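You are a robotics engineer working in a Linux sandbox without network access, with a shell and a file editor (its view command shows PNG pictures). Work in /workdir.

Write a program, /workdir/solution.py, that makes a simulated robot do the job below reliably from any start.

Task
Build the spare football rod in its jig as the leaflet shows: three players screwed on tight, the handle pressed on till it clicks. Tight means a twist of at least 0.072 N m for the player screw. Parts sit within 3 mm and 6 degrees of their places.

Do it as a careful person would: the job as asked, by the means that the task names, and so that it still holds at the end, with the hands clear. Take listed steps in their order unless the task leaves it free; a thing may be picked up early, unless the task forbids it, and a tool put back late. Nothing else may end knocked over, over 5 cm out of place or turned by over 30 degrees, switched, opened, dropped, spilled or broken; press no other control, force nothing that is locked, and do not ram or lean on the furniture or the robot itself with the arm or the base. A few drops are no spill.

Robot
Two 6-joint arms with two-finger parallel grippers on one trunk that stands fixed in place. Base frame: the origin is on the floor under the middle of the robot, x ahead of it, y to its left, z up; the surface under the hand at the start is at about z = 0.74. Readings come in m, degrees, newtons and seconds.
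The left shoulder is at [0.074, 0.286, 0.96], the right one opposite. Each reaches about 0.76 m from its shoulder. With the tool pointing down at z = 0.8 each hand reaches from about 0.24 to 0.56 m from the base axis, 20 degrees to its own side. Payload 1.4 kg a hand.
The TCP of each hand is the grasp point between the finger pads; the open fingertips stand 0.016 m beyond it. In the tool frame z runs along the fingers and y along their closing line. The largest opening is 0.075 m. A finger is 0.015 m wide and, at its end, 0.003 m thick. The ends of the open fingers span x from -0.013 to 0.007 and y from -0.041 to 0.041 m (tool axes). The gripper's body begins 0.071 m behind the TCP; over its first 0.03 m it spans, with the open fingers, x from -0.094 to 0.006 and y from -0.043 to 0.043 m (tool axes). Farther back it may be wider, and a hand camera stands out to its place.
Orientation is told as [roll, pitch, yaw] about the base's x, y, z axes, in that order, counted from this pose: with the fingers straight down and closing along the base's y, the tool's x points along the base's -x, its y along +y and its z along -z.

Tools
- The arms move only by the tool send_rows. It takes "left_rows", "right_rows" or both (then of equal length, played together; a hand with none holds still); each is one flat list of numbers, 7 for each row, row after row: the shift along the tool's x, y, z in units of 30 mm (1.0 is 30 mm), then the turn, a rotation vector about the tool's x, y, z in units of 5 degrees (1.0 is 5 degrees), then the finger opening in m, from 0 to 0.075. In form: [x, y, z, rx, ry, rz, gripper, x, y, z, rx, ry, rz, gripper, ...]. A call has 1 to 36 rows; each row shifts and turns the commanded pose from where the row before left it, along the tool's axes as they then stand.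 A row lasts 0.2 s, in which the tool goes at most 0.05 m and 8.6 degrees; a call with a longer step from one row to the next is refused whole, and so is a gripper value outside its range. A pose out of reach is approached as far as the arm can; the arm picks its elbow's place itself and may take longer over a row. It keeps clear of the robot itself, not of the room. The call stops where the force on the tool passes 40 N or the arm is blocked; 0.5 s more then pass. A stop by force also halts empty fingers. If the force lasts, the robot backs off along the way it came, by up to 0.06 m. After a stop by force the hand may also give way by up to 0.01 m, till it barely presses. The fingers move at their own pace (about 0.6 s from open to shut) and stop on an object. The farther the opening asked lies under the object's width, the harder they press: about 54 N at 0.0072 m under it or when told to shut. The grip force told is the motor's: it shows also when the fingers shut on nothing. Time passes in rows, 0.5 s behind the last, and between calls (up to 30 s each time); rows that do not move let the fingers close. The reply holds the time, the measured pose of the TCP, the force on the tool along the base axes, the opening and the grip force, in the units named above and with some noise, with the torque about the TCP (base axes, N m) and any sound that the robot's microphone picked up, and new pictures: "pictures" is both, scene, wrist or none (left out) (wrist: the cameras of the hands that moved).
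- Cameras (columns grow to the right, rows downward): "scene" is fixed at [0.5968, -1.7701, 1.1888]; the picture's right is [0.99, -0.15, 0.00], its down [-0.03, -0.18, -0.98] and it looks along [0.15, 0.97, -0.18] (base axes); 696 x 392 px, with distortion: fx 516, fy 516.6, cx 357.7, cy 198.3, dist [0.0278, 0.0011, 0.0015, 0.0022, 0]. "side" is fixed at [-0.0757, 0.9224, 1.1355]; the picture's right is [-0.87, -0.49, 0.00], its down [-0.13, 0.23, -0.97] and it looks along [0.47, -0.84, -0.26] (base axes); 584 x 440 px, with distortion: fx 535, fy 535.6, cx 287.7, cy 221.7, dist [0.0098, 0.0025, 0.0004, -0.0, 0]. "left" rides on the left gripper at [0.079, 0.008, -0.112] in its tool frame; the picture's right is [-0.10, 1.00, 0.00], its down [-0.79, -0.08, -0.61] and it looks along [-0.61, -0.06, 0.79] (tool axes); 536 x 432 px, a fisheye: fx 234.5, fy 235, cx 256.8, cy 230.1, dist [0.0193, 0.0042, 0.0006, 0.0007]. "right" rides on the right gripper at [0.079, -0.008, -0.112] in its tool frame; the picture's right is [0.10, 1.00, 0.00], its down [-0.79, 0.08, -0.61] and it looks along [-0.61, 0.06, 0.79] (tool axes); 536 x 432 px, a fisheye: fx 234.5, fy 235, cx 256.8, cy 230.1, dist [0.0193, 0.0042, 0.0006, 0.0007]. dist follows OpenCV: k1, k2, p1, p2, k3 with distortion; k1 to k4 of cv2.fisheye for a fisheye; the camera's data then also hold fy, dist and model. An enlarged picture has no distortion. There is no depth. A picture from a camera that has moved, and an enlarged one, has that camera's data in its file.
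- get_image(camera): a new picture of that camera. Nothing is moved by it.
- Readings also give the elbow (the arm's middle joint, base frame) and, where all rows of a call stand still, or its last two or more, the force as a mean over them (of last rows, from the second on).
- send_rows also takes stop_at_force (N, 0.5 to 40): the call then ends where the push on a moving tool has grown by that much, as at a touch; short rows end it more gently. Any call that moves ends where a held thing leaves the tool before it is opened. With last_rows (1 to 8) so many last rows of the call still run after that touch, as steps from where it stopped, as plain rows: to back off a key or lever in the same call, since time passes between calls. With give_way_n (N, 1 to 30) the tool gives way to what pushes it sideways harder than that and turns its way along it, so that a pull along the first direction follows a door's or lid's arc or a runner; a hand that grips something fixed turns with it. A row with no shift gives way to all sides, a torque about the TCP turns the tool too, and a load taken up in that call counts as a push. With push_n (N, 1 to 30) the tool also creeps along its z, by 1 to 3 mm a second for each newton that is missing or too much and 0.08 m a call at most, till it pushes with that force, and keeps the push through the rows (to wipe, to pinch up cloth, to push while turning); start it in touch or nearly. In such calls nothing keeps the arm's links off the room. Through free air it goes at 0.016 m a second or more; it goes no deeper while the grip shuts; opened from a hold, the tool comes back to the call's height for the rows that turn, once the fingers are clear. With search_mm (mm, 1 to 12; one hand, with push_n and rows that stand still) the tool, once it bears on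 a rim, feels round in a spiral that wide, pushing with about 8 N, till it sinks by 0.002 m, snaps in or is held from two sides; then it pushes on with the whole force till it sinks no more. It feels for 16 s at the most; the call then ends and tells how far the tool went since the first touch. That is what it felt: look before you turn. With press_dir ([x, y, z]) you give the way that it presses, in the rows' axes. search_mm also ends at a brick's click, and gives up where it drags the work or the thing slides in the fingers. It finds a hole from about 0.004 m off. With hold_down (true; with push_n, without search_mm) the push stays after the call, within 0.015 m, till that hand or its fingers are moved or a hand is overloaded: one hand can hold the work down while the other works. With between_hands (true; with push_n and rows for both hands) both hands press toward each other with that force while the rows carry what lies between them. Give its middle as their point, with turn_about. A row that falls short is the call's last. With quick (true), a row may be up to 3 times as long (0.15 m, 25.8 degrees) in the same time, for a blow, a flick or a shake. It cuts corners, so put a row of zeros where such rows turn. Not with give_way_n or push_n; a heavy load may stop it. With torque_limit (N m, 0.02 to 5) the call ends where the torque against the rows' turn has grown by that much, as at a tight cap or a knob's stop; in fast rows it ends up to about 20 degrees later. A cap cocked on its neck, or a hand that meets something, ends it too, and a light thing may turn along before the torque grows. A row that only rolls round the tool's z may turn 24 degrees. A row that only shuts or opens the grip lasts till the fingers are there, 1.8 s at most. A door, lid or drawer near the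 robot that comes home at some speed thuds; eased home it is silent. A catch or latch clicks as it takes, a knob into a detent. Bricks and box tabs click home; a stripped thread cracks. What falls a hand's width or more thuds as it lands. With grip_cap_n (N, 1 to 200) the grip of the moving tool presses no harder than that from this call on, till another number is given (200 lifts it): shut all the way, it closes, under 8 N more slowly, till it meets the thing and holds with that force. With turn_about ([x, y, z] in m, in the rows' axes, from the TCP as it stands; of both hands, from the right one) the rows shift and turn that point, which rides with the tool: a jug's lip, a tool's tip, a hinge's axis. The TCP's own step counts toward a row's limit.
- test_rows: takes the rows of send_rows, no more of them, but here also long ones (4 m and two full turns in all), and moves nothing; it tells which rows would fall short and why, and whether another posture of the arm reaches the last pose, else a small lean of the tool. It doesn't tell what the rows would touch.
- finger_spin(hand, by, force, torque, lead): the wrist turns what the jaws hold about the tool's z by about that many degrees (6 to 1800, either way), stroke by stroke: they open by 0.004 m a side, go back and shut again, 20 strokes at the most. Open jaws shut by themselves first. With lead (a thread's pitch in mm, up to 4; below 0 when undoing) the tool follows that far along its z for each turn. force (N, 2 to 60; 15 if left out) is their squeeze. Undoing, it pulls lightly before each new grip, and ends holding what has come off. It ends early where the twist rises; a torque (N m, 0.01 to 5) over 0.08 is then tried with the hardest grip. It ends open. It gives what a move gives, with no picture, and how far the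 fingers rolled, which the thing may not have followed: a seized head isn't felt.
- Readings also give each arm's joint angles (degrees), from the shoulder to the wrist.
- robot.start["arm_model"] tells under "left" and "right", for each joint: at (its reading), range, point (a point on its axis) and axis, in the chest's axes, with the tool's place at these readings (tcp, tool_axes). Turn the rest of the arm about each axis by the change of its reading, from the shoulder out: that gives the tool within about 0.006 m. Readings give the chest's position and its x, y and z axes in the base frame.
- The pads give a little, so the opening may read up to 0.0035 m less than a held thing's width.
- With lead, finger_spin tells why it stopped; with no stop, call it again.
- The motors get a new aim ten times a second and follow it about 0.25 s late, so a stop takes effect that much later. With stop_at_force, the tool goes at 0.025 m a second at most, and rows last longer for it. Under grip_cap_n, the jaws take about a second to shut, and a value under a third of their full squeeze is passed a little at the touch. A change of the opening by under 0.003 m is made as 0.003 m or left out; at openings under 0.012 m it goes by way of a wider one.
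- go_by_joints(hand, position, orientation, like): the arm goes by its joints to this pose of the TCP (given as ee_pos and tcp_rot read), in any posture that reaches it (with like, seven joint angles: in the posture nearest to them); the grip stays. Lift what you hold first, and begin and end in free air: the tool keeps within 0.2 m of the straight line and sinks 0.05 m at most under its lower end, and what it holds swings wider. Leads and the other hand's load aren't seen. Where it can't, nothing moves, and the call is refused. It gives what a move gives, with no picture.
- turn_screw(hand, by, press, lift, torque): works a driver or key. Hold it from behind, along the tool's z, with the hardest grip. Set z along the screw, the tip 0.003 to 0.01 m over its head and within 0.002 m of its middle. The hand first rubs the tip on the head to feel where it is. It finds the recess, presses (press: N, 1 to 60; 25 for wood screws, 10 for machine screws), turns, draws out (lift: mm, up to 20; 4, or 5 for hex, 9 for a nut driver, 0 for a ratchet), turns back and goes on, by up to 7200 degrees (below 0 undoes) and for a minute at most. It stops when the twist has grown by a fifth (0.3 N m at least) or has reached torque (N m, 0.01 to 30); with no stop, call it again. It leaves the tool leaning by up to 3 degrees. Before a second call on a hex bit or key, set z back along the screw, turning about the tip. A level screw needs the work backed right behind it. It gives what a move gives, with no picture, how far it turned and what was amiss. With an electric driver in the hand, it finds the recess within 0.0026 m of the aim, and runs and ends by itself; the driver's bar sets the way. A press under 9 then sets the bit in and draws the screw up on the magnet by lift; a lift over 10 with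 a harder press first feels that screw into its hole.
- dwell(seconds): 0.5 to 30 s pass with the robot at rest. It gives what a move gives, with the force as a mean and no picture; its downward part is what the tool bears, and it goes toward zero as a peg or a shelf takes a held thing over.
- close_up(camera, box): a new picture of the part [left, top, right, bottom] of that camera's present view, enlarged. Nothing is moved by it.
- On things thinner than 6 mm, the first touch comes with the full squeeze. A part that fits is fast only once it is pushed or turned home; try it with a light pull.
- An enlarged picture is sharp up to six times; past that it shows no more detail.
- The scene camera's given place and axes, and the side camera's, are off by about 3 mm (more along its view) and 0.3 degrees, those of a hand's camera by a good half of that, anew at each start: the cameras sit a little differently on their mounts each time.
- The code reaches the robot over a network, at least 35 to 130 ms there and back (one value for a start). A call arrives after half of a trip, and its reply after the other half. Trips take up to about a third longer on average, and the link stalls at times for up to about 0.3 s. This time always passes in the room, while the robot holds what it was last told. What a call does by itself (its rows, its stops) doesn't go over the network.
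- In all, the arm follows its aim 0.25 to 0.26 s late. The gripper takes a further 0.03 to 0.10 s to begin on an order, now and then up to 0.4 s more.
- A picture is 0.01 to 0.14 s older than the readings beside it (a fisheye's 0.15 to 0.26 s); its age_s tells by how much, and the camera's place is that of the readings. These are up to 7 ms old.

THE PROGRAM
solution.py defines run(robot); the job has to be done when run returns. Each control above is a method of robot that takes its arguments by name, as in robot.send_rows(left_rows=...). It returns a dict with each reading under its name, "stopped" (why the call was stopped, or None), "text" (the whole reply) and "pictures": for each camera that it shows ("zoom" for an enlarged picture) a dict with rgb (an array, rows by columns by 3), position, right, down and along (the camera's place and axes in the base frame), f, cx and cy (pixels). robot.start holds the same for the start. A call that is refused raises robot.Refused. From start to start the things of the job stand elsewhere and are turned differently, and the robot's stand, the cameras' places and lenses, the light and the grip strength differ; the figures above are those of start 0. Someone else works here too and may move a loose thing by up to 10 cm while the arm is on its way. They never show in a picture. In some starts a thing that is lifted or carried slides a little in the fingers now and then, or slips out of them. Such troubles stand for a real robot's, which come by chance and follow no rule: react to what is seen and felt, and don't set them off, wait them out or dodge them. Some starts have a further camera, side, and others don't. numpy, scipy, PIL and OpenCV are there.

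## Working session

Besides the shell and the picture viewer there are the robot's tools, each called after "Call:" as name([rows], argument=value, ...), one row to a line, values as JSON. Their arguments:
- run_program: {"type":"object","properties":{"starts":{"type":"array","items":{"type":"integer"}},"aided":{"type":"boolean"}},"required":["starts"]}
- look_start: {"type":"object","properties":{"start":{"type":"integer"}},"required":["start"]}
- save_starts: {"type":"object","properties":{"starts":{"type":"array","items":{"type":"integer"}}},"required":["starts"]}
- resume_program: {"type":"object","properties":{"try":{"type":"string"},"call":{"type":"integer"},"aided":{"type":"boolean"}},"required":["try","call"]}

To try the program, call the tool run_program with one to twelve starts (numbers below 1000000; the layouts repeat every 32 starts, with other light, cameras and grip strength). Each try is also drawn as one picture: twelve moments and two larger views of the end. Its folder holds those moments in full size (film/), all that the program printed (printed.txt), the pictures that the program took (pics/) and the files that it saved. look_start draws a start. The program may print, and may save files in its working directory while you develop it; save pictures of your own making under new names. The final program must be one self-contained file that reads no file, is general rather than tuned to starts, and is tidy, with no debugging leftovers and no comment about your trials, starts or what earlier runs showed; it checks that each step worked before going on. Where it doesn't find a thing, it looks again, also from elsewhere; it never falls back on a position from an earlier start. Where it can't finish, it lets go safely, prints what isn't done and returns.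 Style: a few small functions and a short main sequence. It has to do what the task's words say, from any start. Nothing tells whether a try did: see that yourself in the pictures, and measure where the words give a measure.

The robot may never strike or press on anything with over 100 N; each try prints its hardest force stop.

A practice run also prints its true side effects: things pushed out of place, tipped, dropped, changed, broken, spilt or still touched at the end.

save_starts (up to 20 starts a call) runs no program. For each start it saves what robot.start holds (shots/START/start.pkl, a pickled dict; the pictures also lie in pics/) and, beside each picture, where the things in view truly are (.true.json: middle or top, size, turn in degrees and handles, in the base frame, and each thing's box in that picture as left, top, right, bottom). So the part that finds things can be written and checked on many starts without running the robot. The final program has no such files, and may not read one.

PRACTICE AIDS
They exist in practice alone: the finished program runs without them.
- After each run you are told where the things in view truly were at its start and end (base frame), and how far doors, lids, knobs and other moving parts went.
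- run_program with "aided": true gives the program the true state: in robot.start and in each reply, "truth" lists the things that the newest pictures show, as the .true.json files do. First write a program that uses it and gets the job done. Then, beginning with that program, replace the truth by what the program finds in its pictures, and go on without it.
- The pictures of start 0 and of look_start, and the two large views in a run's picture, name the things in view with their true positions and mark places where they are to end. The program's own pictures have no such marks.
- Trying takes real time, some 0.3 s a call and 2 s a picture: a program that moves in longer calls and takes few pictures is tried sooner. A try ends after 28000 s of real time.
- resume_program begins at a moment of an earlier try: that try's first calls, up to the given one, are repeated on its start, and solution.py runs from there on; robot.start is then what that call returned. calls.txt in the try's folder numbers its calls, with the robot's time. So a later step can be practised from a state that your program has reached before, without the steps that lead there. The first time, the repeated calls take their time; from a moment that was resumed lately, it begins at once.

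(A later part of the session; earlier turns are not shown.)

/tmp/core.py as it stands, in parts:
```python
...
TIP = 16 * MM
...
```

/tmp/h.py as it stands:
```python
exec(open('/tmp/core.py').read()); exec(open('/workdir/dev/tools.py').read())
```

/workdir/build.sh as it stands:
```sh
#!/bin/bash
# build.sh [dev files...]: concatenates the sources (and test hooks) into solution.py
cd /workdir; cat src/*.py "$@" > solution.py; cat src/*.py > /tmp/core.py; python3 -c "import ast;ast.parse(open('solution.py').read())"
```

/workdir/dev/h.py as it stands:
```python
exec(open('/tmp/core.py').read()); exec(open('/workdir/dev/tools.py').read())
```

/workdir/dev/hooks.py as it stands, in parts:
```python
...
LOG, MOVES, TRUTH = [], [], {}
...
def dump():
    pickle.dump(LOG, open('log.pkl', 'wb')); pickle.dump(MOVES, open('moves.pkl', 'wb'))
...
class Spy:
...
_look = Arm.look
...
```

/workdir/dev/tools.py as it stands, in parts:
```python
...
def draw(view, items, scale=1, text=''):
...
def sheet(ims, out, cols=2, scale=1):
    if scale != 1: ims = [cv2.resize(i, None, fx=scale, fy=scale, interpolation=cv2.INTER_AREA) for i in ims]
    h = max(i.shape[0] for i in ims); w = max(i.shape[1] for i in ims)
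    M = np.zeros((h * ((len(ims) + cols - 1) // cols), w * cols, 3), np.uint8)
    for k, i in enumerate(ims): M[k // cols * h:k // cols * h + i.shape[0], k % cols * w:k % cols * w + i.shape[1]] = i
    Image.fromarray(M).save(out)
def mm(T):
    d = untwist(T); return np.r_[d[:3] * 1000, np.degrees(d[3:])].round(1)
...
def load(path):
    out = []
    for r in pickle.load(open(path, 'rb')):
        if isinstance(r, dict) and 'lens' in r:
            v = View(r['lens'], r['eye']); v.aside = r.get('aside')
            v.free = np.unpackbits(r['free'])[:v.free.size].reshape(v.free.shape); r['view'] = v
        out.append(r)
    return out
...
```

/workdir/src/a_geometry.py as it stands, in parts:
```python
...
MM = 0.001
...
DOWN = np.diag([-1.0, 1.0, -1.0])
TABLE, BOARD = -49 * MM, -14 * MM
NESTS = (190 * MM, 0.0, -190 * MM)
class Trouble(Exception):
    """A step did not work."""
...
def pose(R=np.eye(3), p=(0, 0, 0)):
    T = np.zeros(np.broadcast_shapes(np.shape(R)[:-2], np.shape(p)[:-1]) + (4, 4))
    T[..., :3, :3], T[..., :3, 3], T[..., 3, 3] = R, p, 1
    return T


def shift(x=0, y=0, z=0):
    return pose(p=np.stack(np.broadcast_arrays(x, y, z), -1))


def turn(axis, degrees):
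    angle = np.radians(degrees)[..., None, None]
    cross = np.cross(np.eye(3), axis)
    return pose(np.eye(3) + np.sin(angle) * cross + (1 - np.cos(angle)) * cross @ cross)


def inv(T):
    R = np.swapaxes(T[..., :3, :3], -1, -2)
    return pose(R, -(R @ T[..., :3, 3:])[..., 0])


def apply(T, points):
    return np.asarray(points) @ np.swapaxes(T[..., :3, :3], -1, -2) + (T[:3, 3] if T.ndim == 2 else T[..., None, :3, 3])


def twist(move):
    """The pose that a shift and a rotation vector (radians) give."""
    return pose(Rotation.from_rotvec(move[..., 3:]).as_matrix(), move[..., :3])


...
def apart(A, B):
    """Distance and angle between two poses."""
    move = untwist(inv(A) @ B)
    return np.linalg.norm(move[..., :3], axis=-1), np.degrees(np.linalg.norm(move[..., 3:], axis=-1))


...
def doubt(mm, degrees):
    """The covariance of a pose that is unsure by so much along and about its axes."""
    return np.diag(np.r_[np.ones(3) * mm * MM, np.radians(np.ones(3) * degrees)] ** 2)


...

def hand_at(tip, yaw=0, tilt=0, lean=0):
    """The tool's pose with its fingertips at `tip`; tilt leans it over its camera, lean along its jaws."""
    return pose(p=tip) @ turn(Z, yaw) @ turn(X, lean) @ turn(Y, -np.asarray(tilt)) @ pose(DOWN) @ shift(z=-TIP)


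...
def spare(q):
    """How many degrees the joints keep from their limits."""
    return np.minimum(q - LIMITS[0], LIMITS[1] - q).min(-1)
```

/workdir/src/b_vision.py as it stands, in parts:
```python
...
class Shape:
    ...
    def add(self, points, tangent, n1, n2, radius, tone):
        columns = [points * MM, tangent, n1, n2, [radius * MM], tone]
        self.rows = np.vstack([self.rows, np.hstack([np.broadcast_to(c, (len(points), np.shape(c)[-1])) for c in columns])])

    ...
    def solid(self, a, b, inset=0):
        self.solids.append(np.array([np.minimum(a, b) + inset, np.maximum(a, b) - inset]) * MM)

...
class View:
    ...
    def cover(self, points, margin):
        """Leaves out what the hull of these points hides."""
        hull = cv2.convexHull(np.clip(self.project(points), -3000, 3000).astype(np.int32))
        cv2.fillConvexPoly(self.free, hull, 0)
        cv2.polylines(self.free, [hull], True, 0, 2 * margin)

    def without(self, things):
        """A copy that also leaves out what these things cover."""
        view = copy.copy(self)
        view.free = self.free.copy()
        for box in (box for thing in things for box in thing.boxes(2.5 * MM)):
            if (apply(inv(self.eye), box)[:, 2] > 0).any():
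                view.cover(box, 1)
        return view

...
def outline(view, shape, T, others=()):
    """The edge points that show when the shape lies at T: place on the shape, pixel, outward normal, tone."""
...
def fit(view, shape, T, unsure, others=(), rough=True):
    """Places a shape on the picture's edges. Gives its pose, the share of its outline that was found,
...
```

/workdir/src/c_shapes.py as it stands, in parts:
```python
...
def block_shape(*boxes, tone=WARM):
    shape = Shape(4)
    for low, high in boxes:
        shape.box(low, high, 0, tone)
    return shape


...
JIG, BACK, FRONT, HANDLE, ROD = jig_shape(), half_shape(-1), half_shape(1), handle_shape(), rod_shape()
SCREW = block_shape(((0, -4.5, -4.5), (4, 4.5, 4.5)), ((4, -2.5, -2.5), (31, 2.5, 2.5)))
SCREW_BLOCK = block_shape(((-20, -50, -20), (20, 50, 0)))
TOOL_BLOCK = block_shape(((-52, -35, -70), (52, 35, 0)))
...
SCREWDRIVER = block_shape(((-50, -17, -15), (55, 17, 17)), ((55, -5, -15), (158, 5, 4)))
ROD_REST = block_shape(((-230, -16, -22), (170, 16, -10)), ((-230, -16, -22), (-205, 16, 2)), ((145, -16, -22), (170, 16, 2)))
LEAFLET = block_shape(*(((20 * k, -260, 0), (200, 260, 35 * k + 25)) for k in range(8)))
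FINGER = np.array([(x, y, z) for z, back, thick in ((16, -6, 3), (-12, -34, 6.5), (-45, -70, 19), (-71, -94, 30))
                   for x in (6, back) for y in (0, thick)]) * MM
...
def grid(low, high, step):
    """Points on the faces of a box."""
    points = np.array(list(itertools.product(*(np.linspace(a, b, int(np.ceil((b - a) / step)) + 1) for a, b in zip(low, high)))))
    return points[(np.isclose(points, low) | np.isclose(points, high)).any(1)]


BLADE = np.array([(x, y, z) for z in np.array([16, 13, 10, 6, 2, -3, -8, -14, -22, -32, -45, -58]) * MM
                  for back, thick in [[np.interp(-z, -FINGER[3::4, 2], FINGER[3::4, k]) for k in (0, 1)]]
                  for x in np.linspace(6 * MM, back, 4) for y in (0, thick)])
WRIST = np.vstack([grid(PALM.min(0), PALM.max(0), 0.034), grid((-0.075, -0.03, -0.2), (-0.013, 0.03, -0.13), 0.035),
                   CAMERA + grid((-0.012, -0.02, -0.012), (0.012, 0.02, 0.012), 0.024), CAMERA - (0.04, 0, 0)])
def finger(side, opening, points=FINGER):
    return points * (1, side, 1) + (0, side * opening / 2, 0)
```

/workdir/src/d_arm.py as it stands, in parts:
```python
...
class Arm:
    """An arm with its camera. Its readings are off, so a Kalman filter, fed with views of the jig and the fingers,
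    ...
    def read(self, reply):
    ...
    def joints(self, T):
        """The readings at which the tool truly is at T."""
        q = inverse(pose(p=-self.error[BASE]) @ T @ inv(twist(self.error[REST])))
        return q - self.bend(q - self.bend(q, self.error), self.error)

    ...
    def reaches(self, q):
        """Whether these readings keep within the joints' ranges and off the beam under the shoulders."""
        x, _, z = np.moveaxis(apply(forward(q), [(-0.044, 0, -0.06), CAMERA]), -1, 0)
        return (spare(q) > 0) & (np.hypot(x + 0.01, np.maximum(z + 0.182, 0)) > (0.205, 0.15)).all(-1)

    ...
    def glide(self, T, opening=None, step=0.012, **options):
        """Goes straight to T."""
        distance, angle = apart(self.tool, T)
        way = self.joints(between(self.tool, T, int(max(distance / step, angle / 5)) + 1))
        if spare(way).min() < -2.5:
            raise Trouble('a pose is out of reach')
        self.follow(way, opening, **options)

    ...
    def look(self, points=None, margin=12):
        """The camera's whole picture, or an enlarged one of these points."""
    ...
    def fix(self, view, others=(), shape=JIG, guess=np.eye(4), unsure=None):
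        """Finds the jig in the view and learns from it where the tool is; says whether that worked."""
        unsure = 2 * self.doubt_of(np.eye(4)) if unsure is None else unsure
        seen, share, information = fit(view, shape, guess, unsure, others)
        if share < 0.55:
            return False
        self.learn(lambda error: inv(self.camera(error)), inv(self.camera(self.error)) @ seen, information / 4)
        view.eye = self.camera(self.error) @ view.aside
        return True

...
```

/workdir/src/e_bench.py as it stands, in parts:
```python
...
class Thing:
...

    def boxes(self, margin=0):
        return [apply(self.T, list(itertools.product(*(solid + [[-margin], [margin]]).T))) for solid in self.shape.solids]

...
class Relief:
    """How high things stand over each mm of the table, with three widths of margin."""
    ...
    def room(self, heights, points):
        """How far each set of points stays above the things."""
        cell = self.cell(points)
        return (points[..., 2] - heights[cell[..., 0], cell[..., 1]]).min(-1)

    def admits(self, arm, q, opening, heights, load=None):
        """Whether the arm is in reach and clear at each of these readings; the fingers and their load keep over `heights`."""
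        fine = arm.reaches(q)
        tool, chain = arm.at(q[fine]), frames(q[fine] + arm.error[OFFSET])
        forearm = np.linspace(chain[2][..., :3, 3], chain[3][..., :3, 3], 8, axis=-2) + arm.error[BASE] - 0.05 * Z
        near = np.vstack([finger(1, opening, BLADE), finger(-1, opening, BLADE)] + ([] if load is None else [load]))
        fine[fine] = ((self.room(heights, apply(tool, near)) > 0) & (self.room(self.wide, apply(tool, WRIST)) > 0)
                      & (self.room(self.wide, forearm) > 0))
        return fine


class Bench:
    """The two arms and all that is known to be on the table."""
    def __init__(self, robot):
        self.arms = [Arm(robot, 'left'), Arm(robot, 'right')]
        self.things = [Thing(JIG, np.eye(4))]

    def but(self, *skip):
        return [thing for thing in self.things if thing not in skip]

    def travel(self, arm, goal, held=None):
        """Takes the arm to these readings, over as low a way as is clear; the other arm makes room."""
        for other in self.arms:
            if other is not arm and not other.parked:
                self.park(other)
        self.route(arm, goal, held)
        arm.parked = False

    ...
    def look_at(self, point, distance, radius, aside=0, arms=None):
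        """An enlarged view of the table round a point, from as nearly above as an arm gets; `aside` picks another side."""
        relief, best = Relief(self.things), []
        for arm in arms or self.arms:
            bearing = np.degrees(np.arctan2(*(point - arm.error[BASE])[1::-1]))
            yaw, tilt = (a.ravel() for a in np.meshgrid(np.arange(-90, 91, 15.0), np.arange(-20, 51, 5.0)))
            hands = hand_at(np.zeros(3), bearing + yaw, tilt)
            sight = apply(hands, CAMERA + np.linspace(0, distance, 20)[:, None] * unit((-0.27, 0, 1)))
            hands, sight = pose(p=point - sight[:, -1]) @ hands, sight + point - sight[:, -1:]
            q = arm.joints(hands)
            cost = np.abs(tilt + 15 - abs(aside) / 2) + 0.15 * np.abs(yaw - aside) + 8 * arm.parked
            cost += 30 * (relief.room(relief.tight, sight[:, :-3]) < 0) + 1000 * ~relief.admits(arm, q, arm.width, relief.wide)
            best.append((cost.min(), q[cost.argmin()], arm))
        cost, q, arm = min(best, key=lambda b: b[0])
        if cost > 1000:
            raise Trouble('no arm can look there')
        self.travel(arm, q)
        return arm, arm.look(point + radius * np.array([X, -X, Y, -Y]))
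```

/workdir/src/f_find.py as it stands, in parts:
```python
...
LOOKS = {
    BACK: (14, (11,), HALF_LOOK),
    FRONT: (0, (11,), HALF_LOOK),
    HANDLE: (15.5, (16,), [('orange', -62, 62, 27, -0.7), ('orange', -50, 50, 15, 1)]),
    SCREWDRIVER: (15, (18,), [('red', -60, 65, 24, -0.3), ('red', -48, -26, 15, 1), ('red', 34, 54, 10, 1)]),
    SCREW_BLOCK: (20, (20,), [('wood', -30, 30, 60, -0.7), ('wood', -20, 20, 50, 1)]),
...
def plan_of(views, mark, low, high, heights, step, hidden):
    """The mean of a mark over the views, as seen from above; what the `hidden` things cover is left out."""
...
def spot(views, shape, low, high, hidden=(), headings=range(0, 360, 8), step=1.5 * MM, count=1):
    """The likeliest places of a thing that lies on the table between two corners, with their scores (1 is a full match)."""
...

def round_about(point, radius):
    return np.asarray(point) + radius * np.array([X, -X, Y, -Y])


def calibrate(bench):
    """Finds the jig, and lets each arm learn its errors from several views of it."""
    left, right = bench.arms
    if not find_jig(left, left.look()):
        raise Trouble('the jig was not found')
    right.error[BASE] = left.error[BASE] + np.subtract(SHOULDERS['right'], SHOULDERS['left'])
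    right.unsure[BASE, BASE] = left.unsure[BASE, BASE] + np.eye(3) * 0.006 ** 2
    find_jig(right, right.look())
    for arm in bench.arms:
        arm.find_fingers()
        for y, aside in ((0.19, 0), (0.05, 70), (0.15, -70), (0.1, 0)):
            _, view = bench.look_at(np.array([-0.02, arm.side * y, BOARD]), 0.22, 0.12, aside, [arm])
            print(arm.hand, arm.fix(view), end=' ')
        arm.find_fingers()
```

View /tmp/a.png

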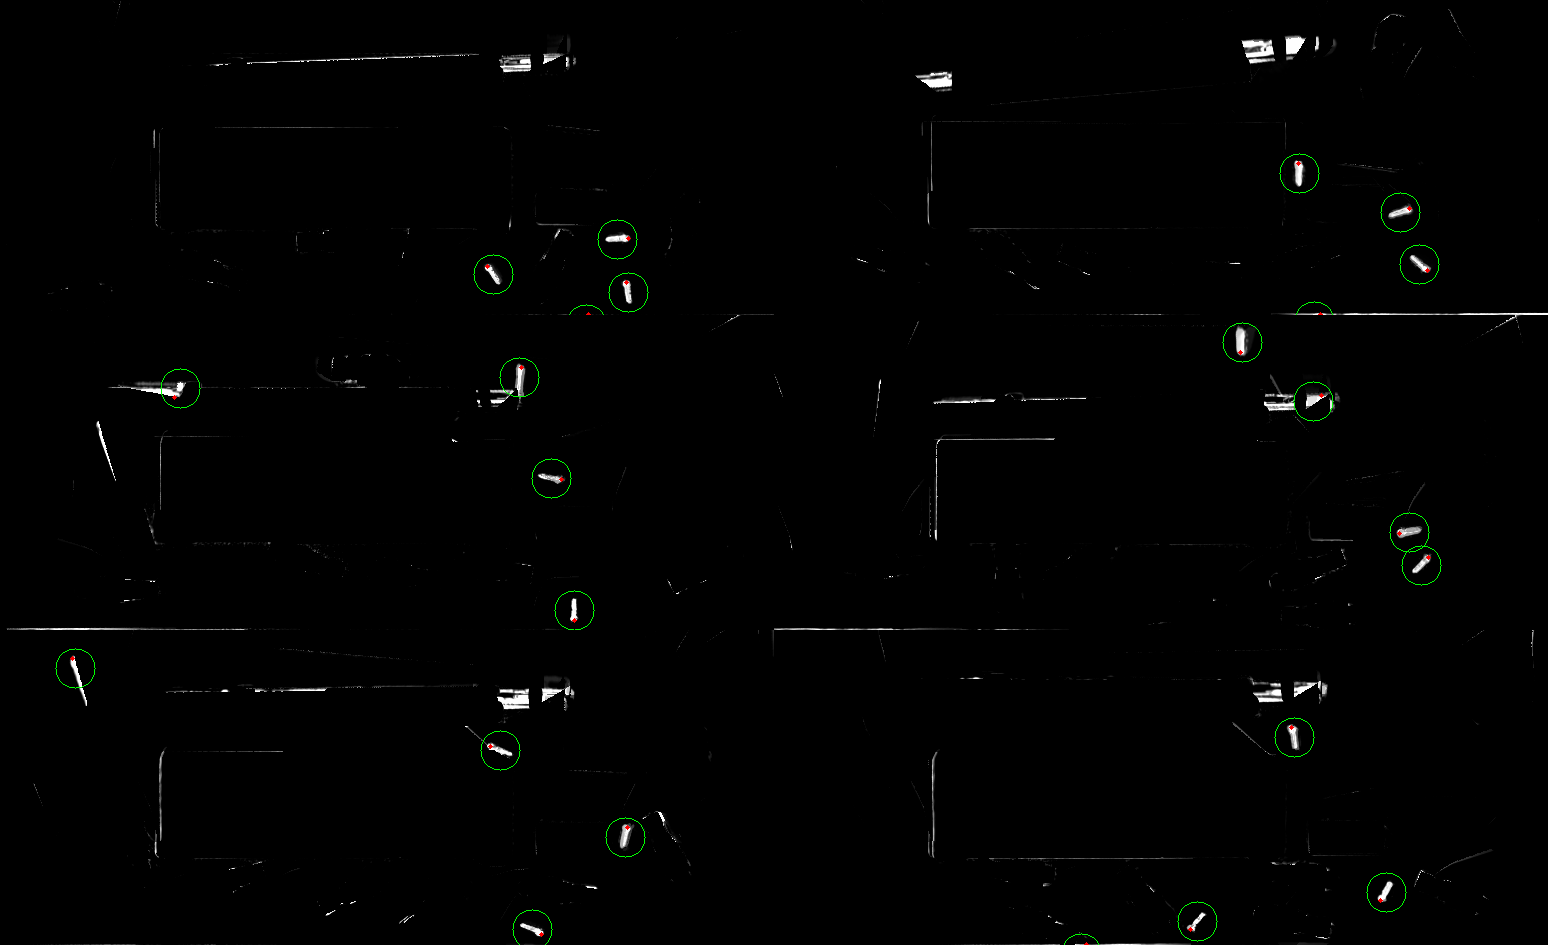

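```bash
cd /workdir && python3 - <<'E'
s=open('src/b_vision.py').read()
a=s.index("        for box in (box for thing"); b=s.index("        return view")
s=s[:a]+'''        for T, (low, high) in ((T, solid) for shape, T in things for solid in shape.solids):
            points = apply(T, grid(low - 3 * MM, high + 3 * MM, 0.05))
            ahead = apply(inv(self.eye), points)[:, 2] > 0.03
            if ahead.any():
                view.cover(points[ahead], 1)
'''+s[b:]
open('src/b_vision.py','w').write(s)
s=open('src/e_bench.py').read()
s=s.replace('''    def boxes(self, margin=0):
        return [apply(self.T, list(itertools.product(*(solid + [[-margin], [margin]]).T))) for solid in self.shape.solids]''','''    def boxes(self):
        return [apply(self.T, list(itertools.product(*solid.T))) for solid in self.shape.solids]''')
s=s.replace('''    def but(self''','''    def add(self, shape, T):
        self.things.append(Thing(shape, T))
        return self.things[-1]

    def all(self, shape):
        return [thing for thing in self.things if thing.shape is shape]

    def but(self''')
s=s.replace("return arm, arm.look(point + radius * np.array([X, -X, Y, -Y]))","return arm, arm.look(round_about(point, radius))")
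s=s.replace('''        self.things = [Thing(JIG, np.eye(4))]''','''        self.things = [Thing(JIG, np.eye(4))]
        self.unseen = self.add(UNSEEN, shift(z=TABLE))''')
open('src/e_bench.py','w').write(s)
s=open('src/c_shapes.py').read()
s=s.replace("FINGER = ","UNSEEN = block_shape(((-300, -750, 0), (250, 650, 40)), ((230, -750, 0), (400, 650, 270)), ((0, -560, 0), (130, -400, 235)))\nFINGER = ")
open('src/c_shapes.py','w').write(s)
s=open('src/a_geometry.py').read()
s=s.replace('''def hand_at(''','''def round_about(point, radius):
    return np.asarray(point) + radius * np.array([X, -X, Y, -Y])


def hand_at(''').replace("NESTS = ","NEAR, FAR = np.array([-0.222, -0.63]), np.array([0.25, 0.53])\nNESTS = ")
open('src/a_geometry.py','w').write(s)
s=open('src/f_find.py').read()
s=s.replace('''def round_about(point, radius):
    return np.asarray(point) + radius * np.array([X, -X, Y, -Y])


''','')
s=s.replace("""            print(arm.hand, arm.fix(view), end=' ')""","""            arm.fix(view)""")
s+='''

def refine(bench, view, thing, unsure):
    """Fits a thing's outline near where it is thought to be; says whether it is there."""
    T, share, _ = fit(view, thing.shape, thing.T, unsure, bench.but(thing, bench.unseen))
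    note('refine', view, thing, T, share)
    if share > 0.5:
        thing.T = T
    return share > 0.5


def find_near(bench, view, thing, radius):
    """Seeks a thing on the table within the radius of where it was; says whether it is there."""
    middle, small = thing.T[:2, 3], thing.shape is SCREW
    low, high = np.maximum(middle - radius, NEAR - 0.01), np.minimum(middle + radius, FAR)
    (score, T), = spot([view], thing.shape, low, high, bench.but(thing, bench.unseen), range(0, 360, 4 if small else 8), (0.5 if small else 1.5) * MM)
    note('near', view, thing, T, score)
    if score < 0.55:
        return False
    thing.T = T
    return small or refine(bench, view, thing, doubt((3, 3, 1.5), (1, 1, 5)))


def is_front(views, T):
    """Whether the half at T is a front: its head and its stripe are light, while a back's head is brown."""
    light = []
    for x in (26, -16):
        middle = apply(T, x * MM * X)[:2]
        light.append(plan_of(views, 'light', middle - 2 * MM, middle + 3 * MM, (12,), MM, ())[0].mean())
    return sum(light) > 0.9


def survey(bench):
    """Looks the table over and takes stock of all that is on it."""
    tiles = ((-.16, -.55), (.02, -.58), (.06, -.45), (-.16, -.35), (-.02, -.33), (.15, -.35), (.15, -.15), (-.16, -.15),
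             (-.16, .05), (.15, .05), (.15, .25), (-.16, .25), (-.16, .42), (.06, .42))
    views = []
    for x, y in tiles:
        arm, view = bench.look_at(np.array([x, y, TABLE]), 0.3, 0.125)
        arm.fix(view)
        views.append(view)
    bench.things.remove(bench.unseen)
    for score, T in spot(views, BACK, NEAR, FAR, bench.things, count=6):
        if score > 0.45:
            bench.add(*((FRONT, T @ shift(z=-14 * MM)) if is_front(views, T) else (BACK, T)))
    for shape in (HANDLE, SCREWDRIVER, TOOL_BLOCK, SCREW_BLOCK):
        (score, T), = spot(views, shape, NEAR, FAR, bench.things)
        if score > 0.5:
            bench.add(shape, T)
    (score, T), = spot(views, ROD, np.array([0.05, -0.15]), np.array([0.25, 0.25]), bench.things, np.arange(75, 105, 0.5))
    bench.add(ROD, T), bench.add(ROD_REST, T)
    (score, T), = spot(views, LEAFLET, np.array([T[0, 3] + 0.03, 0]), np.array([0.3, 0.06]), bench.things, range(-16, 17))
    bench.add(LEAFLET, T)
    return spot(views, SCREW, NEAR, FAR, bench.things, step=MM, count=7)
'''
open('src/f_find.py','w').write(s)
s=open('src/d_arm.py').read()
s=s.replace('''        seen, share, information = fit(view, shape, guess, unsure, others)
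        if share < 0.55:
            return False
''','''        if len(outline(view, shape, guess, others)[0]) < 60:
            return False
        seen, share, information = fit(view, shape, guess, unsure, others)
        note('fix', view, Thing(shape, guess), seen, share)
        if share < 0.55:
            return False
''')
open('src/d_arm.py','w').write(s)
E
cat > src/g_carry.py <<'E'


# ---------------------------------------------------------------- taking things and putting them down

HOVER = 30 * MM


class Grips:
    """Ways to hold a thing: the tool's `poses` in the thing's frame, the `widths` between the pads, the `openings`
    on the way in and what each `costs`. Only the `fine` ones serve to build with; the rest, to lay a thing handier."""

    def __init__(self, *families):
        rows = []
        for x, low, width, yaws, tilts, leans, fine in families:
            for yaw, tilt, lean, gap in itertools.product(yaws, tilts, leans, (16, 8)):
                tip = np.array([x, 0, low + 6 * abs(np.sin(np.radians(tilt)))]) * MM
                askew = abs((yaw + 90) % 180 - 90)
                cost = abs(tilt - tilts[0]) / 10 + abs(lean - leans[0]) / 5 + askew / 5 + (gap < 10) * 2 + (not fine) * 2
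                rows.append((hand_at(tip, yaw, tilt, lean), width * MM, (width + gap + askew / 3 + abs(lean) / 4) * MM, cost, fine))
        self.poses, self.widths, self.openings, self.costs, self.fine = map(np.array, zip(*rows))


def half_grips(low):
    tilts = (5, -10, 15, 25, 35, 45)
    return Grips((-16, low + 6, 30, (0, 180), tilts, (0,), True),
                 (-16, low + 4, 30, (0, 180, 20, -20, 160, -160), tilts, (0, 15, -15), False),
                 (-50, low + 2, 15.7, (0, 180), tilts, (0, 15, -15), False))


GRIPS = {BACK: half_grips(-14), FRONT: half_grips(0)}


def strain(arm, relief, tools, openings):
    """What it costs an arm to come down to each of these poses; infinite where it cannot."""
    q, above = arm.joints(tools), arm.joints(shift(z=HOVER) @ tools)
    openings = np.broadcast_to(openings, tools.shape[:-2])
    cost = np.maximum(12 - np.minimum(spare(q), spare(above)), 0) / 2
    fine = (cost < 4.5) & arm.reaches(above)
    fine[fine] = relief.admits(arm, q[fine], openings[fine], relief.tight)
    cost[fine] += 5 * ~relief.admits(arm, q[fine], openings[fine], relief.easy)
    return np.where(fine, cost, np.inf)


def free_places(bench, thing, relief):
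    """Places on the table, at any heading, where the thing would lie well clear of all else."""
    x, y, yaw = np.meshgrid(np.arange(NEAR[0] + 0.03, 0.1, 0.025), np.arange(NEAR[1] + 0.1, FAR[1] - 0.08, 0.03), np.arange(0, 360, 30.0))
    places = (shift(x, y, TABLE + LOOKS[thing.shape][0] * MM) @ turn(Z, yaw)).reshape(-1, 4, 4)
    points = apply(places, thing.skin()[::5]) * (1, 1, 0) + (TABLE + 7 * MM) * Z
    clear = np.all([relief.room(relief.wide, points + step) > 0 for step in round_about(0, 0.008)], 0)
    return places[clear & (points[..., 0].min(-1) > NEAR[0] + 0.012)]


def plan(bench, thing, goals, later=()):
    """Chooses the arm, the grip and the place for a thing's next move: one of its goals, or else a place on the
    table from which it can be taken to one. `later` are things that will be in the way by then."""
    grips, now, then = GRIPS[thing.shape], Relief(bench.things), Relief(bench.but(thing) + list(later))
    arms, fine = bench.arms, np.flatnonzero(grips.fine)
    take = np.array([strain(arm, now, thing.T @ grips.poses, grips.openings) + grips.costs for arm in arms])
    give = np.full(take.shape + (len(goals),), np.inf)
    for k, arm in enumerate(arms):
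        give[k, fine] = strain(arm, then, goals @ grips.poses[fine, None], grips.openings[fine, None])
    direct = take[..., None] + give
    if later:
        direct += np.array([strain(arm, then, thing.T @ grips.poses, grips.openings) for arm in arms])[..., None]
    k, n, goal = np.unravel_index(direct.argmin(), direct.shape)
    best = direct.min(), arms[k], n, goals[goal], True
    if best[0] > 12:
        places = free_places(bench, thing, then)
        way = 10 * (apart(places, thing.T)[0] + apart(places, goals[0])[0])
        places, way = places[np.argsort(way)[:900]], np.sort(way)[:900]
        legs = []
        for costs in (take, give.min(-1) + grips.costs):
            pairs = [(k, n) for k in (0, 1) for n in np.argsort(costs[k])[:8] if np.isfinite(costs[k, n])]
            legs.append((pairs, np.array([strain(arms[k], then, places @ grips.poses[n], grips.openings[n]) + costs[k, n] for k, n in pairs])))
        (pairs, first), (_, second) = legs
        if len(first) and len(second):
            total = first + second.min(0) + way + 4
            pair, place = np.unravel_index(total.argmin(), total.shape)
            if total.min() < best[0]:
                best = total.min(), arms[pairs[pair][0]], pairs[pair][1], places[place], False
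    if np.isinf(best[0]):
        raise Trouble('no grip was found for it')
    return best[1:]


def seek(bench, thing):
    """Looks where a thing lies now: at its old place, and round it from other sides."""
    for radius, aside in ((0.02, 0), (0.11, 0), (0.11, 60), (0.11, -60)):
        middle = apply(thing.T, thing.skin().mean(0))
        arm, view = bench.look_at(middle, 0.2 + radius, (0.05 if thing.shape is SCREW else 0.1) + radius / 2, aside)
        arm.fix(view, bench.but(bench.things[0]))
        if find_near(bench, view, thing, radius):
            return
    raise Trouble('it is not where it was')


def around(thing):
    return np.vstack(thing.boxes())


def check_hold(bench, arm, thing, hold, also=np.zeros((0, 3))):
    """Sees how the thing sits in the hand, and where the jig is if it shows; gives the thing's pose in the tool's frame."""
    thing.T = arm.tool @ hold
    view = arm.look(np.vstack([around(thing), also]))
    if not any(refine(bench, view, thing, doubt((size, 0.5, size), (1, 2 * size, 1))) for size in (2, 6)):
        raise Trouble('it is not in the hand')
    hold = inv(arm.tool) @ thing.T
    arm.fix(view, bench.but(bench.things[0]))
    thing.T = arm.tool @ hold
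    return hold


def take(bench, arm, thing, n):
    """Takes a thing from the table with its nth grip and lifts it; gives its pose in the tool's frame."""
    grips = GRIPS[thing.shape]
    grip, width = grips.poses[n], grips.widths[n]
    bench.travel(arm, arm.joints(shift(z=HOVER) @ thing.T @ grip))
    arm.grip(grips.openings[n])
    for lift in (14 * MM, 0):
        if not find_near(bench, arm.look(around(thing), 20), thing, 0.01):
            raise Trouble('it is not where it was')
        arm.glide(shift(z=lift) @ thing.T @ grip, step=0.004)
    note('grip', arm, thing, grip)
    hold = inv(arm.tool) @ thing.T
    arm.grip(0)
    if not width - 4.5 * MM < arm.width < width + 2 * MM:
        arm.grip(grips.openings[n])
        arm.glide(shift(z=HOVER) @ arm.tool)
        raise Trouble('the fingers did not shut on it')
    hold = squared(hold)
    relief, skin = Relief(bench.but(thing)), apply(arm.tool @ hold, thing.skin())
    steps = np.vstack([np.zeros(3)] + [size * turn(Z, np.arange(0, 360, 45))[:, :3, 0] for size in (0.005, 0.01, 0.02)])
    aside = steps[np.argmax(relief.room(relief.easy, skin + steps[:, None] + 8 * MM * Z) > 0)]
    if aside.any():
        arm.glide(pose(p=aside + MM * Z) @ arm.tool, step=0.003)
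    arm.glide(shift(z=HOVER) @ arm.tool)
    return check_hold(bench, arm, thing, hold)


def squared(hold):
    """How a thing comes to sit once the jaws have shut on its sides."""
    side = hold[:3, 1] * np.sign(hold[1, 1])
    turned = twist(np.r_[0, 0, 0, np.cross(side, Y)]) @ hold
    turned[1, 3] = 0
    return turned


def let_go(arm, thing, opening):
    arm.grip(opening)
    arm.glide(shift(z=HOVER) @ arm.tool, step=0.006)


def lay(bench, arm, thing, hold, place, opening):
    """Lays the held thing on the table."""
    bench.travel(arm, arm.joints(shift(z=HOVER) @ place @ inv(hold)), thing)
    hold = check_hold(bench, arm, thing, hold)
    arm.glide(shift(z=-1.5 * MM) @ place @ inv(hold), step=0.004)
    thing.T = place
    let_go(arm, thing, opening)


def fetch(bench, thing, goals):
    """Brings a thing into a hand that can take it to one of its goals; gives that arm, the hold, the goal and the opening."""
    for _ in range(5):
        seek(bench, thing)
        arm, n, place, direct = plan(bench, thing, goals)
        grips = GRIPS[thing.shape]
        note('plan', arm, thing, n, place, direct)
        hold = take(bench, arm, thing, n)
        if direct:
            return arm, hold, place, grips.openings[n]
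        place = place @ grips.poses[n] @ squared(inv(grips.poses[n]))
        lay(bench, arm, thing, hold, place, grips.openings[n])
    raise Trouble('it could not be taken')
E
cat >> dev/hooks.py <<'E'
NAMES = {JIG: 'jig', BACK: 'back', FRONT: 'front', HANDLE: 'handle', ROD: 'rod', SCREW: 'screw', SCREW_BLOCK: 'sblock', TOOL_BLOCK: 'tblock', SCREWDRIVER: 'driver', ROD_REST: 'rest', LEAFLET: 'leaflet', UNSEEN: 'unseen'}
NOTES, VIEWS, CTX = open('notes.txt', 'w'), [], {}
def say(*a):
    print('[%d]' % CTX['robot'].n, *a, file=NOTES, flush=True)
def place_text(T):
    return '(%.1f %.1f %.1f | %.1f %.1f %.1f)' % (*(T[:3, 3] * 1000), *Rotation.from_matrix(T[:3, :3]).as_euler('xyz', degrees=True))
def note(tag, *a):
    if tag in ('fix', 'refine', 'near'):
        view, thing, T, share = a
        if not hasattr(view, 'number'):
            view.number = len(LOG); LOG.append(dict(tag=tag, lens=view.lens, eye=view.eye, free=np.packbits(view.free), items=[], truth=getattr(view, 'truth', None), n=CTX['robot'].n, **getattr(view, 'more', {})))
        LOG[view.number]['items'].append((tag, NAMES.get(thing.shape, 'jig'), view.eye, thing.T, T, share))
        say('v%d' % view.number, tag, NAMES.get(thing.shape), '%.2f' % share, place_text(T), 'moved', mm(inv(thing.T) @ T))
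    elif tag == 'plan':
        arm, thing, n, place, direct = a; g = GRIPS[thing.shape]
        say('PLAN', arm.hand, NAMES[thing.shape], place_text(thing.T), 'grip', place_text(g.poses[n] @ inv(pose(DOWN))), round(g.openings[n], 4), 'to', place_text(place), direct)
    elif tag == 'grip':
        arm, thing, grip = a
        say('grip off', mm(inv(thing.T @ grip) @ arm.tool), 'q', arm.q.round(0))
    else:
        say(tag, *a)
def look_logged(self, *a, **k):
    view = _look(self, *a, **k); view.truth = getattr(self.robot, 'truth', None); view.more = dict(tool=self.tool, hand=self.hand, width=self.width, q=self.q); return view
Arm.look = look_logged
def save_state(bench, name='state.pkl'):
    pickle.dump(dict(things=[(NAMES[t.shape], t.T) for t in bench.things], arms=[{k: v for k, v in a.__dict__.items() if k not in ('robot', 'reply')} for a in bench.arms], n=CTX['robot'].n), open(name, 'wb'))
def load_state(bench, path):
    s = pickle.load(open(path, 'rb')); shapes = {v: k for k, v in NAMES.items()}
    bench.things = [Thing(shapes[n], T) for n, T in s['things']]
    for a, d in zip(bench.arms, s['arms']): a.__dict__.update(d)
E
cat > dev/e9.py <<'E'

def run(robot):
    robot = CTX['robot'] = Spy(robot)
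    bench = Bench(robot)
    try:
        calibrate(bench)
        for s, T in survey(bench)[:3]: bench.add(SCREW, T)
        for t in bench.things: say(NAMES[t.shape], place_text(t.T))
        save_state(bench)
        for thing, y in zip(sorted(bench.all(BACK), key=lambda t: -t.T[1, 3]), NESTS):
            arm, hold, goal, opening = fetch(bench, thing, shift(y=y)[None])
            bench.travel(arm, arm.joints(shift(z=HOVER) @ goal @ inv(hold)), thing)
            for lift in (12, 8, 8, -1):
                hold = check_hold(bench, arm, thing, hold, round_about(goal[:3, 3] + (-.02, 0, -.014), .05))
                say('at', mm(inv(goal) @ thing.T))
                arm.glide(shift(z=lift * MM) @ goal @ inv(hold), step=0.003)
            hold = check_hold(bench, arm, thing, hold, round_about(goal[:3, 3] + (-.02, 0, -.014), .05))
            say('at', mm(inv(goal) @ thing.T))
            let_go(arm, thing, opening)
            v = arm.look(around(thing)); refine(bench, v, thing, doubt(2, 2)); h = inv(arm.tool) @ thing.T; arm.fix(v, [thing]); thing.T = arm.tool @ h
            say('END', mm(inv(goal) @ thing.T)); print('END', mm(inv(goal) @ thing.T))
    finally:
        dump()
E
python3 - <<'E'
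s=open('/workdir/src/e_bench.py').read()
s=s.replace('''        near = np.vstack([finger(1, opening, BLADE), finger(-1, opening, BLADE)] + ([] if load is None else [load]))
        fine[fine] = ((self.room(heights, apply(tool, near)) > 0) & (self.room(self.wide, apply(tool, WRIST)) > 0)
                      & (self.room(self.wide, forearm) > 0))
''','''        opening = np.broadcast_to(opening, fine.shape)[fine, None, None]
        parts = [(heights, apply(tool, finger(side, opening, BLADE))) for side in (1, -1)] + [(self.wide, apply(tool, WRIST)), (self.wide, forearm)]
        fine[fine] = np.all([self.room(*part) > 0 for part in parts + ([] if load is None else [(heights, apply(tool, load))])], 0)
''')
open('/workdir/src/e_bench.py','w').write(s)
s=open('/workdir/src/c_shapes.py').read()
s=s.replace("return points * (1, side, 1) + (0, side * opening / 2, 0)","return (points + opening / 2 * Y) * (1, side, 1)")
open('/workdir/src/c_shapes.py','w').write(s)
E
cat >> dev/tools.py <<'E'
def note(*a): pass
SHAPES = dict(jig=JIG, back=BACK, front=FRONT, handle=HANDLE, rod=ROD, screw=SCREW, sblock=SCREW_BLOCK, tblock=TOOL_BLOCK, driver=SCREWDRIVER, rest=ROD_REST, leaflet=LEAFLET)
def show(run, numbers, out='/tmp/a.png', cols=3, scale=1, bare=False):
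    L = load(f'/workdir/runs/{run}/log.pkl'); ims = []
    for k in numbers:
        r = L[k]; last = {}
        for tag, name, eye, T0, T, share in r['items']: last[name] = (SHAPES[name], r['eye'] @ inv(eye) @ T, share)
        ims.append(draw(r['view'], [] if bare else [x[:2] for x in last.values()], 1, 'v%d ' % k + ' '.join('%s %.2f' % (n, x[2]) for n, x in last.items())))
    sheet(ims, out, cols, scale)
E
cat > show.py <<'E'
import sys
exec(open('/workdir/dev/h.py').read())
a=sys.argv; show(a[1],[int(x) for x in a[4:] if x!='bare'],cols=int(a[2]),scale=float(a[3]),bare='bare' in a)
E
./build.sh dev/hooks.py dev/e9.py && cat > /tmp/t.py <<'E'
exec(open('/workdir/dev/h.py').read())
class R: pass
for n in (3,5,7,9,10,11):
    L=load(f'/workdir/runs/014_start{n}/log.pkl'); V=[r['view'] for r in L]
    rb=R(); rb.start=pickle.load(open(f'/workdir/shots/{n}/start.pkl','rb')); b=Bench(rb)
    for a in b.arms: a.error=[r for r in L if r['hand']==a.hand][-1]['error']; a.fix=lambda v:0
    it=iter(V); b.look_at=lambda *x:(b.arms[0],next(it))
    for s,T in survey(b)[:3]: b.add(SCREW,T)
    pickle.dump(([( [k for k,v in SHAPES.items() if v is t.shape][0],t.T) for t in b.things],[a.error for a in b.arms]),open(f'/tmp/lay{n}.pkl','wb'))
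    print(n,len(b.all(BACK)),len(b.all(FRONT)))
    for sh in (BACK,FRONT):
      for t,y in zip(sorted(b.all(sh),key=lambda t:-t.T[1,3]),NESTS):
        t0=time.time()
        try:
            arm,k,place,direct=plan(b,t,shift(y=y)[None]); g=GRIPS[sh]
            print('  ',mm(t.T)[[0,1,5]],arm.hand,(g.poses[k][:3,3]*1000).round(),Rotation.from_matrix(g.poses[k][:3,:3]@DOWN).as_euler('yxz',degrees=True).round(),g.openings[k].round(3),direct or mm(place)[[0,1,5]],round(time.time()-t0,1))
        except Trouble as e: print('  ',mm(t.T),e)
        t.T=shift(y=y)
      b.all(ROD)[0].T=turn(Z,90)
E
python3 /tmp/t.py 2>&1 | tail -50
```

```text
3 3 3
   [-193.5  400.5  -80. ] left [-7. -0.  9.] [-35.   0. 180.] 0.046 [ 33. 430. -60.] 0.1
   [-148.5  240.    72. ] left [-17.   0.   8.] [-5.  0. -0.] 0.046 True 0.0
   [-112.5    4.5  -88. ] left [-54.   0.   5.] [-15.   0.  -0.] 0.032 [-142.   40.   60.] 0.2
   [-168.  -87.  168.] right [-15.  -0.  22.] [ -5.   0. 180.] 0.046 [-167.  -80.  -90.] 0.2
   [-171.  -286.5  152. ] right [-15.  -0.  22.] [ -5.   0. 180.] 0.046 [-142. -140.  -90.] 0.2
   [ -72. -501.  -16.] right [-17.   0.  22.] [-5.  0. -0.] 0.046 True 0.0
5 3 3
   [-153.  330. -112.] left [-15.  -0.   8.] [ -5.   0. 180.] 0.046 [-142.  310.  -60.] 0.2
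   [-127.5  190.5   56. ] left [-17.   0.   8.] [-5.  0. -0.] 0.046 True 0.0
   [-157.5   27.  -112. ] left [-17.   0.   8.] [-5.  0. -0.] 0.046 True 0.0
   [-159.  -90.   88.] left [-15.  -0.  22.] [ -5.   0. 180.] 0.046 [-142.  -50.   60.] 0.3
   [-147.  -244.5  112. ] right [-17.   0.  22.] [-5.  0. -0.] 0.046 [-142. -230.  -60.] 0.3
   [ 132.  -373.5  -49.     0.     0.   168. ] no grip was found for it
7 3 3
   [-162.  372.   88.] left [-17.   0.   8.] [-5.  0. -0.] 0.046 True 0.0
   [-112.5   91.5   72. ] left [-25.   0.   9.] [-35.   0.  -0.] 0.038 True 0.0
   [157.5 -46.5 -35.   -0.   -0.  -96. ] no grip was found for it
   [-136.5  -54.    80. ] left [-17.   0.  22.] [-5.  0. -0.] 0.046 True 0.0
   [-127.5 -189.    80. ] left [-15.  -0.  22.] [ -5.   0. 180.] 0.046 [-142. -170.   60.] 0.3
   [-121.5 -547.5  -64. ] right [-20.   0.  23.] [-15.   0.  -0.] 0.046 True 0.0
9 3 3
   [-126.   385.5   88. ] left [-17.   0.   8.] [-5.  0. -0.] 0.046 True 0.0
   [-172.5  180.  -176. ] left [-15.  -0.   8.] [ -5.   0. 180.] 0.046 [-167.  190.  -90.] 0.3
   [-115.5   52.5  -64. ] left [-27.   0.   8.] [-45.   0.  -0.] 0.046 True 0.0
   [-195. -108.  -88.] left [-17.   0.  22.] [-5.  0. -0.] 0.046 True 0.0
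   [-141.  -250.5  112. ] right [-20.   0.  23.] [-15.   0.  -0.] 0.046 True 0.0
   [-199.5 -310.5  -88. ] right [-17.   0.  22.] [-5.  0. -0.] 0.046 True 0.0
10 3 3
   [-58.5 330.   16. ] left [-17.   0.   8.] [-5.  0. -0.] 0.046 True 0.0
   [-133.5  211.5  104. ] left [-20.   0.   9.] [-15.   0.  -0.] 0.046 True 0.0
   [-130.5  -21.   -64. ] left [-27.   0.   8.] [-45.   0.  -0.] 0.046 True 0.0
   [-151.5 -139.5  -48. ] left [-17.   0.  22.] [-5.  0. -0.] 0.046 True 0.0
   [-139.5 -286.5   80. ] right [-27.   0.  22.] [-45.   0.  -0.] 0.046 True 0.0
   [ -99. -480. -152.] right [-12.  -0.  23.] [-15.   0. 180.] 0.046 [-117. -440.  -90.] 0.3
11 3 3
   [-187.5  150.    72. ] left [-17.   0.   8.] [-5.  0. -0.] 0.046 True 0.0
   [-115.5  147.   -96. ] left [-43.  -0.   5.] [-25.   0. 180.] 0.024 [-142.  100.   60.] 0.2
   [-175.5  -39.  -144. ] left [-15.  -0.   8.] [ -5.   0. 180.] 0.046 [-167.  -50.  120.] 0.3
   [-183.  -226.5   80. ] right [-17.   0.  22.] [-5.  0. -0.] 0.046 [-142.  -80.  -60.] 0.3
   [-121.5 -276.   -96. ] left [-25.   0.  23.] [-35.   0.  -0.] 0.046 True 0.0
   [-154.5 -508.5 -112. ] right [-20.   0.  23.] [-15.   0.  -0.] 0.046 True 0.0
```

```bash
cd /workdir && cat >> dev/tools.py <<'E'
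class _R: pass
def offline(n):
    rb = _R(); rb.start = pickle.load(open(f'/workdir/shots/{n}/start.pkl', 'rb')); b = Bench(rb)
    things, errors = pickle.load(open(f'/workdir/dev/lay{n}.pkl', 'rb'))
    b.things = [Thing(SHAPES[k], T) for k, T in things]
    for a, e in zip(b.arms, errors): a.error = e
    return b
E
cp /tmp/lay*.pkl dev/; cp /tmp/t.py dev/t_plan.py; cat > /tmp/t.py <<'E'
exec(open('/workdir/dev/h.py').read())
for n,sh,low in ((7,BACK,-14),(5,FRONT,0)):
    b=offline(n); t=max(b.all(sh),key=lambda t:t.T[0,3]); rel=Relief(b.things)
    for arm in b.arms:
      for x,w in ((-16,30),(-50,15.7)):
        res=[]
        for yaw in range(-180,180,10):
          if abs((yaw+90)%180-90)>50: continue
          for lean in range(-30,31,10):
            g=Grips((x,low+3,w,(yaw,),tuple(range(-40,65,10)),(lean,),False))
            c=strain(arm,rel,t.T@g.poses,g.openings); sp=spare(arm.joints(t.T@g.poses))
            if np.isfinite(c).any(): res.append((yaw,lean,list(range(-40,65,10))[c.argmin()//2],round(float(c.min()),1)))
        print(n,arm.hand,x,res[:40])
E
python3 /tmp/t.py 2>&1 | tail -50
```

```text
7 left -16 [(40, 0, 40, 9.4)]
7 left -50 []
7 right -16 []
7 right -50 []
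5 left -16 []
5 left -50 []
5 right -16 [(-180, 0, 40, 0.0), (170, 0, 40, 0.0)]
5 right -50 []
```

```bash
cd /workdir && python3 - <<'E'
s=open('src/g_carry.py').read()
a=s.index("        rows = []"); b=s.index("def strain(")
s=s[:a]+'''        rows = []
        for x, low, width, yaws, skews, tilts, leans, fine in families:
            for yaw, skew, tilt, lean, gap in itertools.product(yaws, skews, tilts, leans, (16, 8)):
                sine, cosine = np.abs(np.sin(np.radians([skew, tilt, lean]))), np.cos(np.radians(skew))
                opening = (width + gap + 16 * sine[0]) / cosine + 12 * sine[2]
                tip = np.array([x, 0, low + 6 * sine[1] + opening / 2 * sine[2]]) * MM
                cost = abs(tilt - tilts[0]) / 10 + abs(lean) / 3 + abs(skew) / 5 + (gap < 10) * 2 + (not fine) * 2
                rows.append((hand_at(tip, yaw + skew, tilt, lean), width * MM, min(opening, 75) * MM, cost, fine))
        self.poses, self.widths, self.openings, self.costs, self.fine = map(np.array, zip(*rows))


def half_grips(low, *more):
    tilts, skews = (5, -20, -10, 0, 10, 15, 20, 25, 30, 35, 40, 45), (0, 15, -15, 30, -30)
    return Grips((-16, low + 5, 30, (0, 180), (0,), tilts, (0,), True),
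                 (-16, low + 2, 30, (0, 180), skews, tilts, (0, 10, -10), False),
                 (-50, low + 1.5, 15.7, (0, 180), skews, tilts, (0, 10, -10), False),
                 *((*family, (90, -90), (0,), tilts, (0,), False) for family in more))


GRIPS = {BACK: half_grips(-14, (22, -6, 28)), FRONT: half_grips(0, (-2.5, 11, 39))}


'''+s[b:]
open('src/g_carry.py','w').write(s)
E
./build.sh dev/hooks.py dev/e9.py; cat > /tmp/t.py <<'E'
exec(open('/workdir/dev/h.py').read())
for n,sh,low in ((7,BACK,-14),(5,FRONT,0)):
    b=offline(n); t=max(b.all(sh),key=lambda t:t.T[0,3]); rel=Relief(b.things); g=GRIPS[sh]
    for arm in b.arms:
        c=strain(arm,rel,t.T@g.poses,g.openings)+g.costs
        for k in np.argsort(c)[:4]:
            if np.isfinite(c[k]): print(n,arm.hand,c[k],(apply(g.poses[k],TIP*Z)*1000).round(),Rotation.from_matrix(g.poses[k][:3,:3]@DOWN).as_euler('yxz',degrees=True).round(),g.openings[k].round(3),arm.joints(t.T@g.poses[k]).round())
    try: print(plan(b,t,shift(y=-.19)[None])[1:])
    except Trouble as e: print(e)
E
python3 /tmp/t.py 2>&1 | tail -50
```

```text
7 left 5.3893963257497255 [22.  0. -3.] [-35.   0.  90.] 0.044 [-18.  74.  41.  32.   7.  -7.]
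7 left 5.5 [22.  0. -2.] [-40.   0.  90.] 0.044 [-18.  68.  56.  19.   9.  -7.]
7 left 12.389396325749725 [22.  0. -3.] [-35.   0.  90.] 0.036 [-18.  74.  41.  32.   7.  -7.]
7 left 12.5 [22.  0. -2.] [-40.   0.  90.] 0.036 [-18.  68.  56.  19.   9.  -7.]
(np.int64(1506), array([[ 0.5  ,  0.866,  0.   , -0.142],
       [-0.866,  0.5  ,  0.   ,  0.19 ],
       [ 0.   ,  0.   ,  1.   , -0.035],
       [ 0.   ,  0.   ,  0.   ,  1.   ]]), False)
5 right 3.5 [-16.   0.   9.] [-40.   0. 180.] 0.046 [ 20.  69.  54.  25. -20.  22.]
5 right 4.207723942051867 [-16.   0.   8.] [-35.   0. 180.] 0.046 [ 19.  75.  40.  38. -17.  22.]
5 right 6.044596009353661 [-16.   0.   5.] [-35.   0. 180.] 0.046 [ 19.  75.  40.  37. -17.  22.]
5 right 10.5 [-16.   0.   9.] [-40.   0. 180.] 0.038 [ 20.  69.  54.  25. -20.  22.]
(np.int64(44), array([[-0.   ,  1.   ,  0.   , -0.192],
       [-1.   , -0.   ,  0.   , -0.35 ],
       [ 0.   ,  0.   ,  1.   , -0.049],
       [ 0.   ,  0.   ,  0.   ,  1.   ]]), False)
```

```bash
cd /workdir && python3 - <<'E'
s=open('src/g_carry.py').read()
s=s.replace("""    if not width - 4.5 * MM < arm.width < width + 2 * MM:""","""    if not width - 5 * MM < arm.width < width + (2 if grips.fine[n] else 12) * MM:""")
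s=s.replace("""    hold = squared(hold)
    relief""","""    hold = squared(hold) if grips.fine[n] else inv(grip)
    relief""")
s=s.replace("""    return check_hold(bench, arm, thing, hold)

""","""    thing.T = arm.tool @ hold
    return hold

""")
s=s.replace("""    hold = check_hold(bench, arm, thing, hold)
    arm.glide(shift(z=-1.5""","""    arm.glide(shift(z=-1.5""")
s=s.replace("""        place = place @ grips.poses[n] @ squared(inv(grips.poses[n]))
""","")
open('src/g_carry.py','w').write(s)
E
./build.sh dev/hooks.py dev/e9.py
```

```text
(no output)
```

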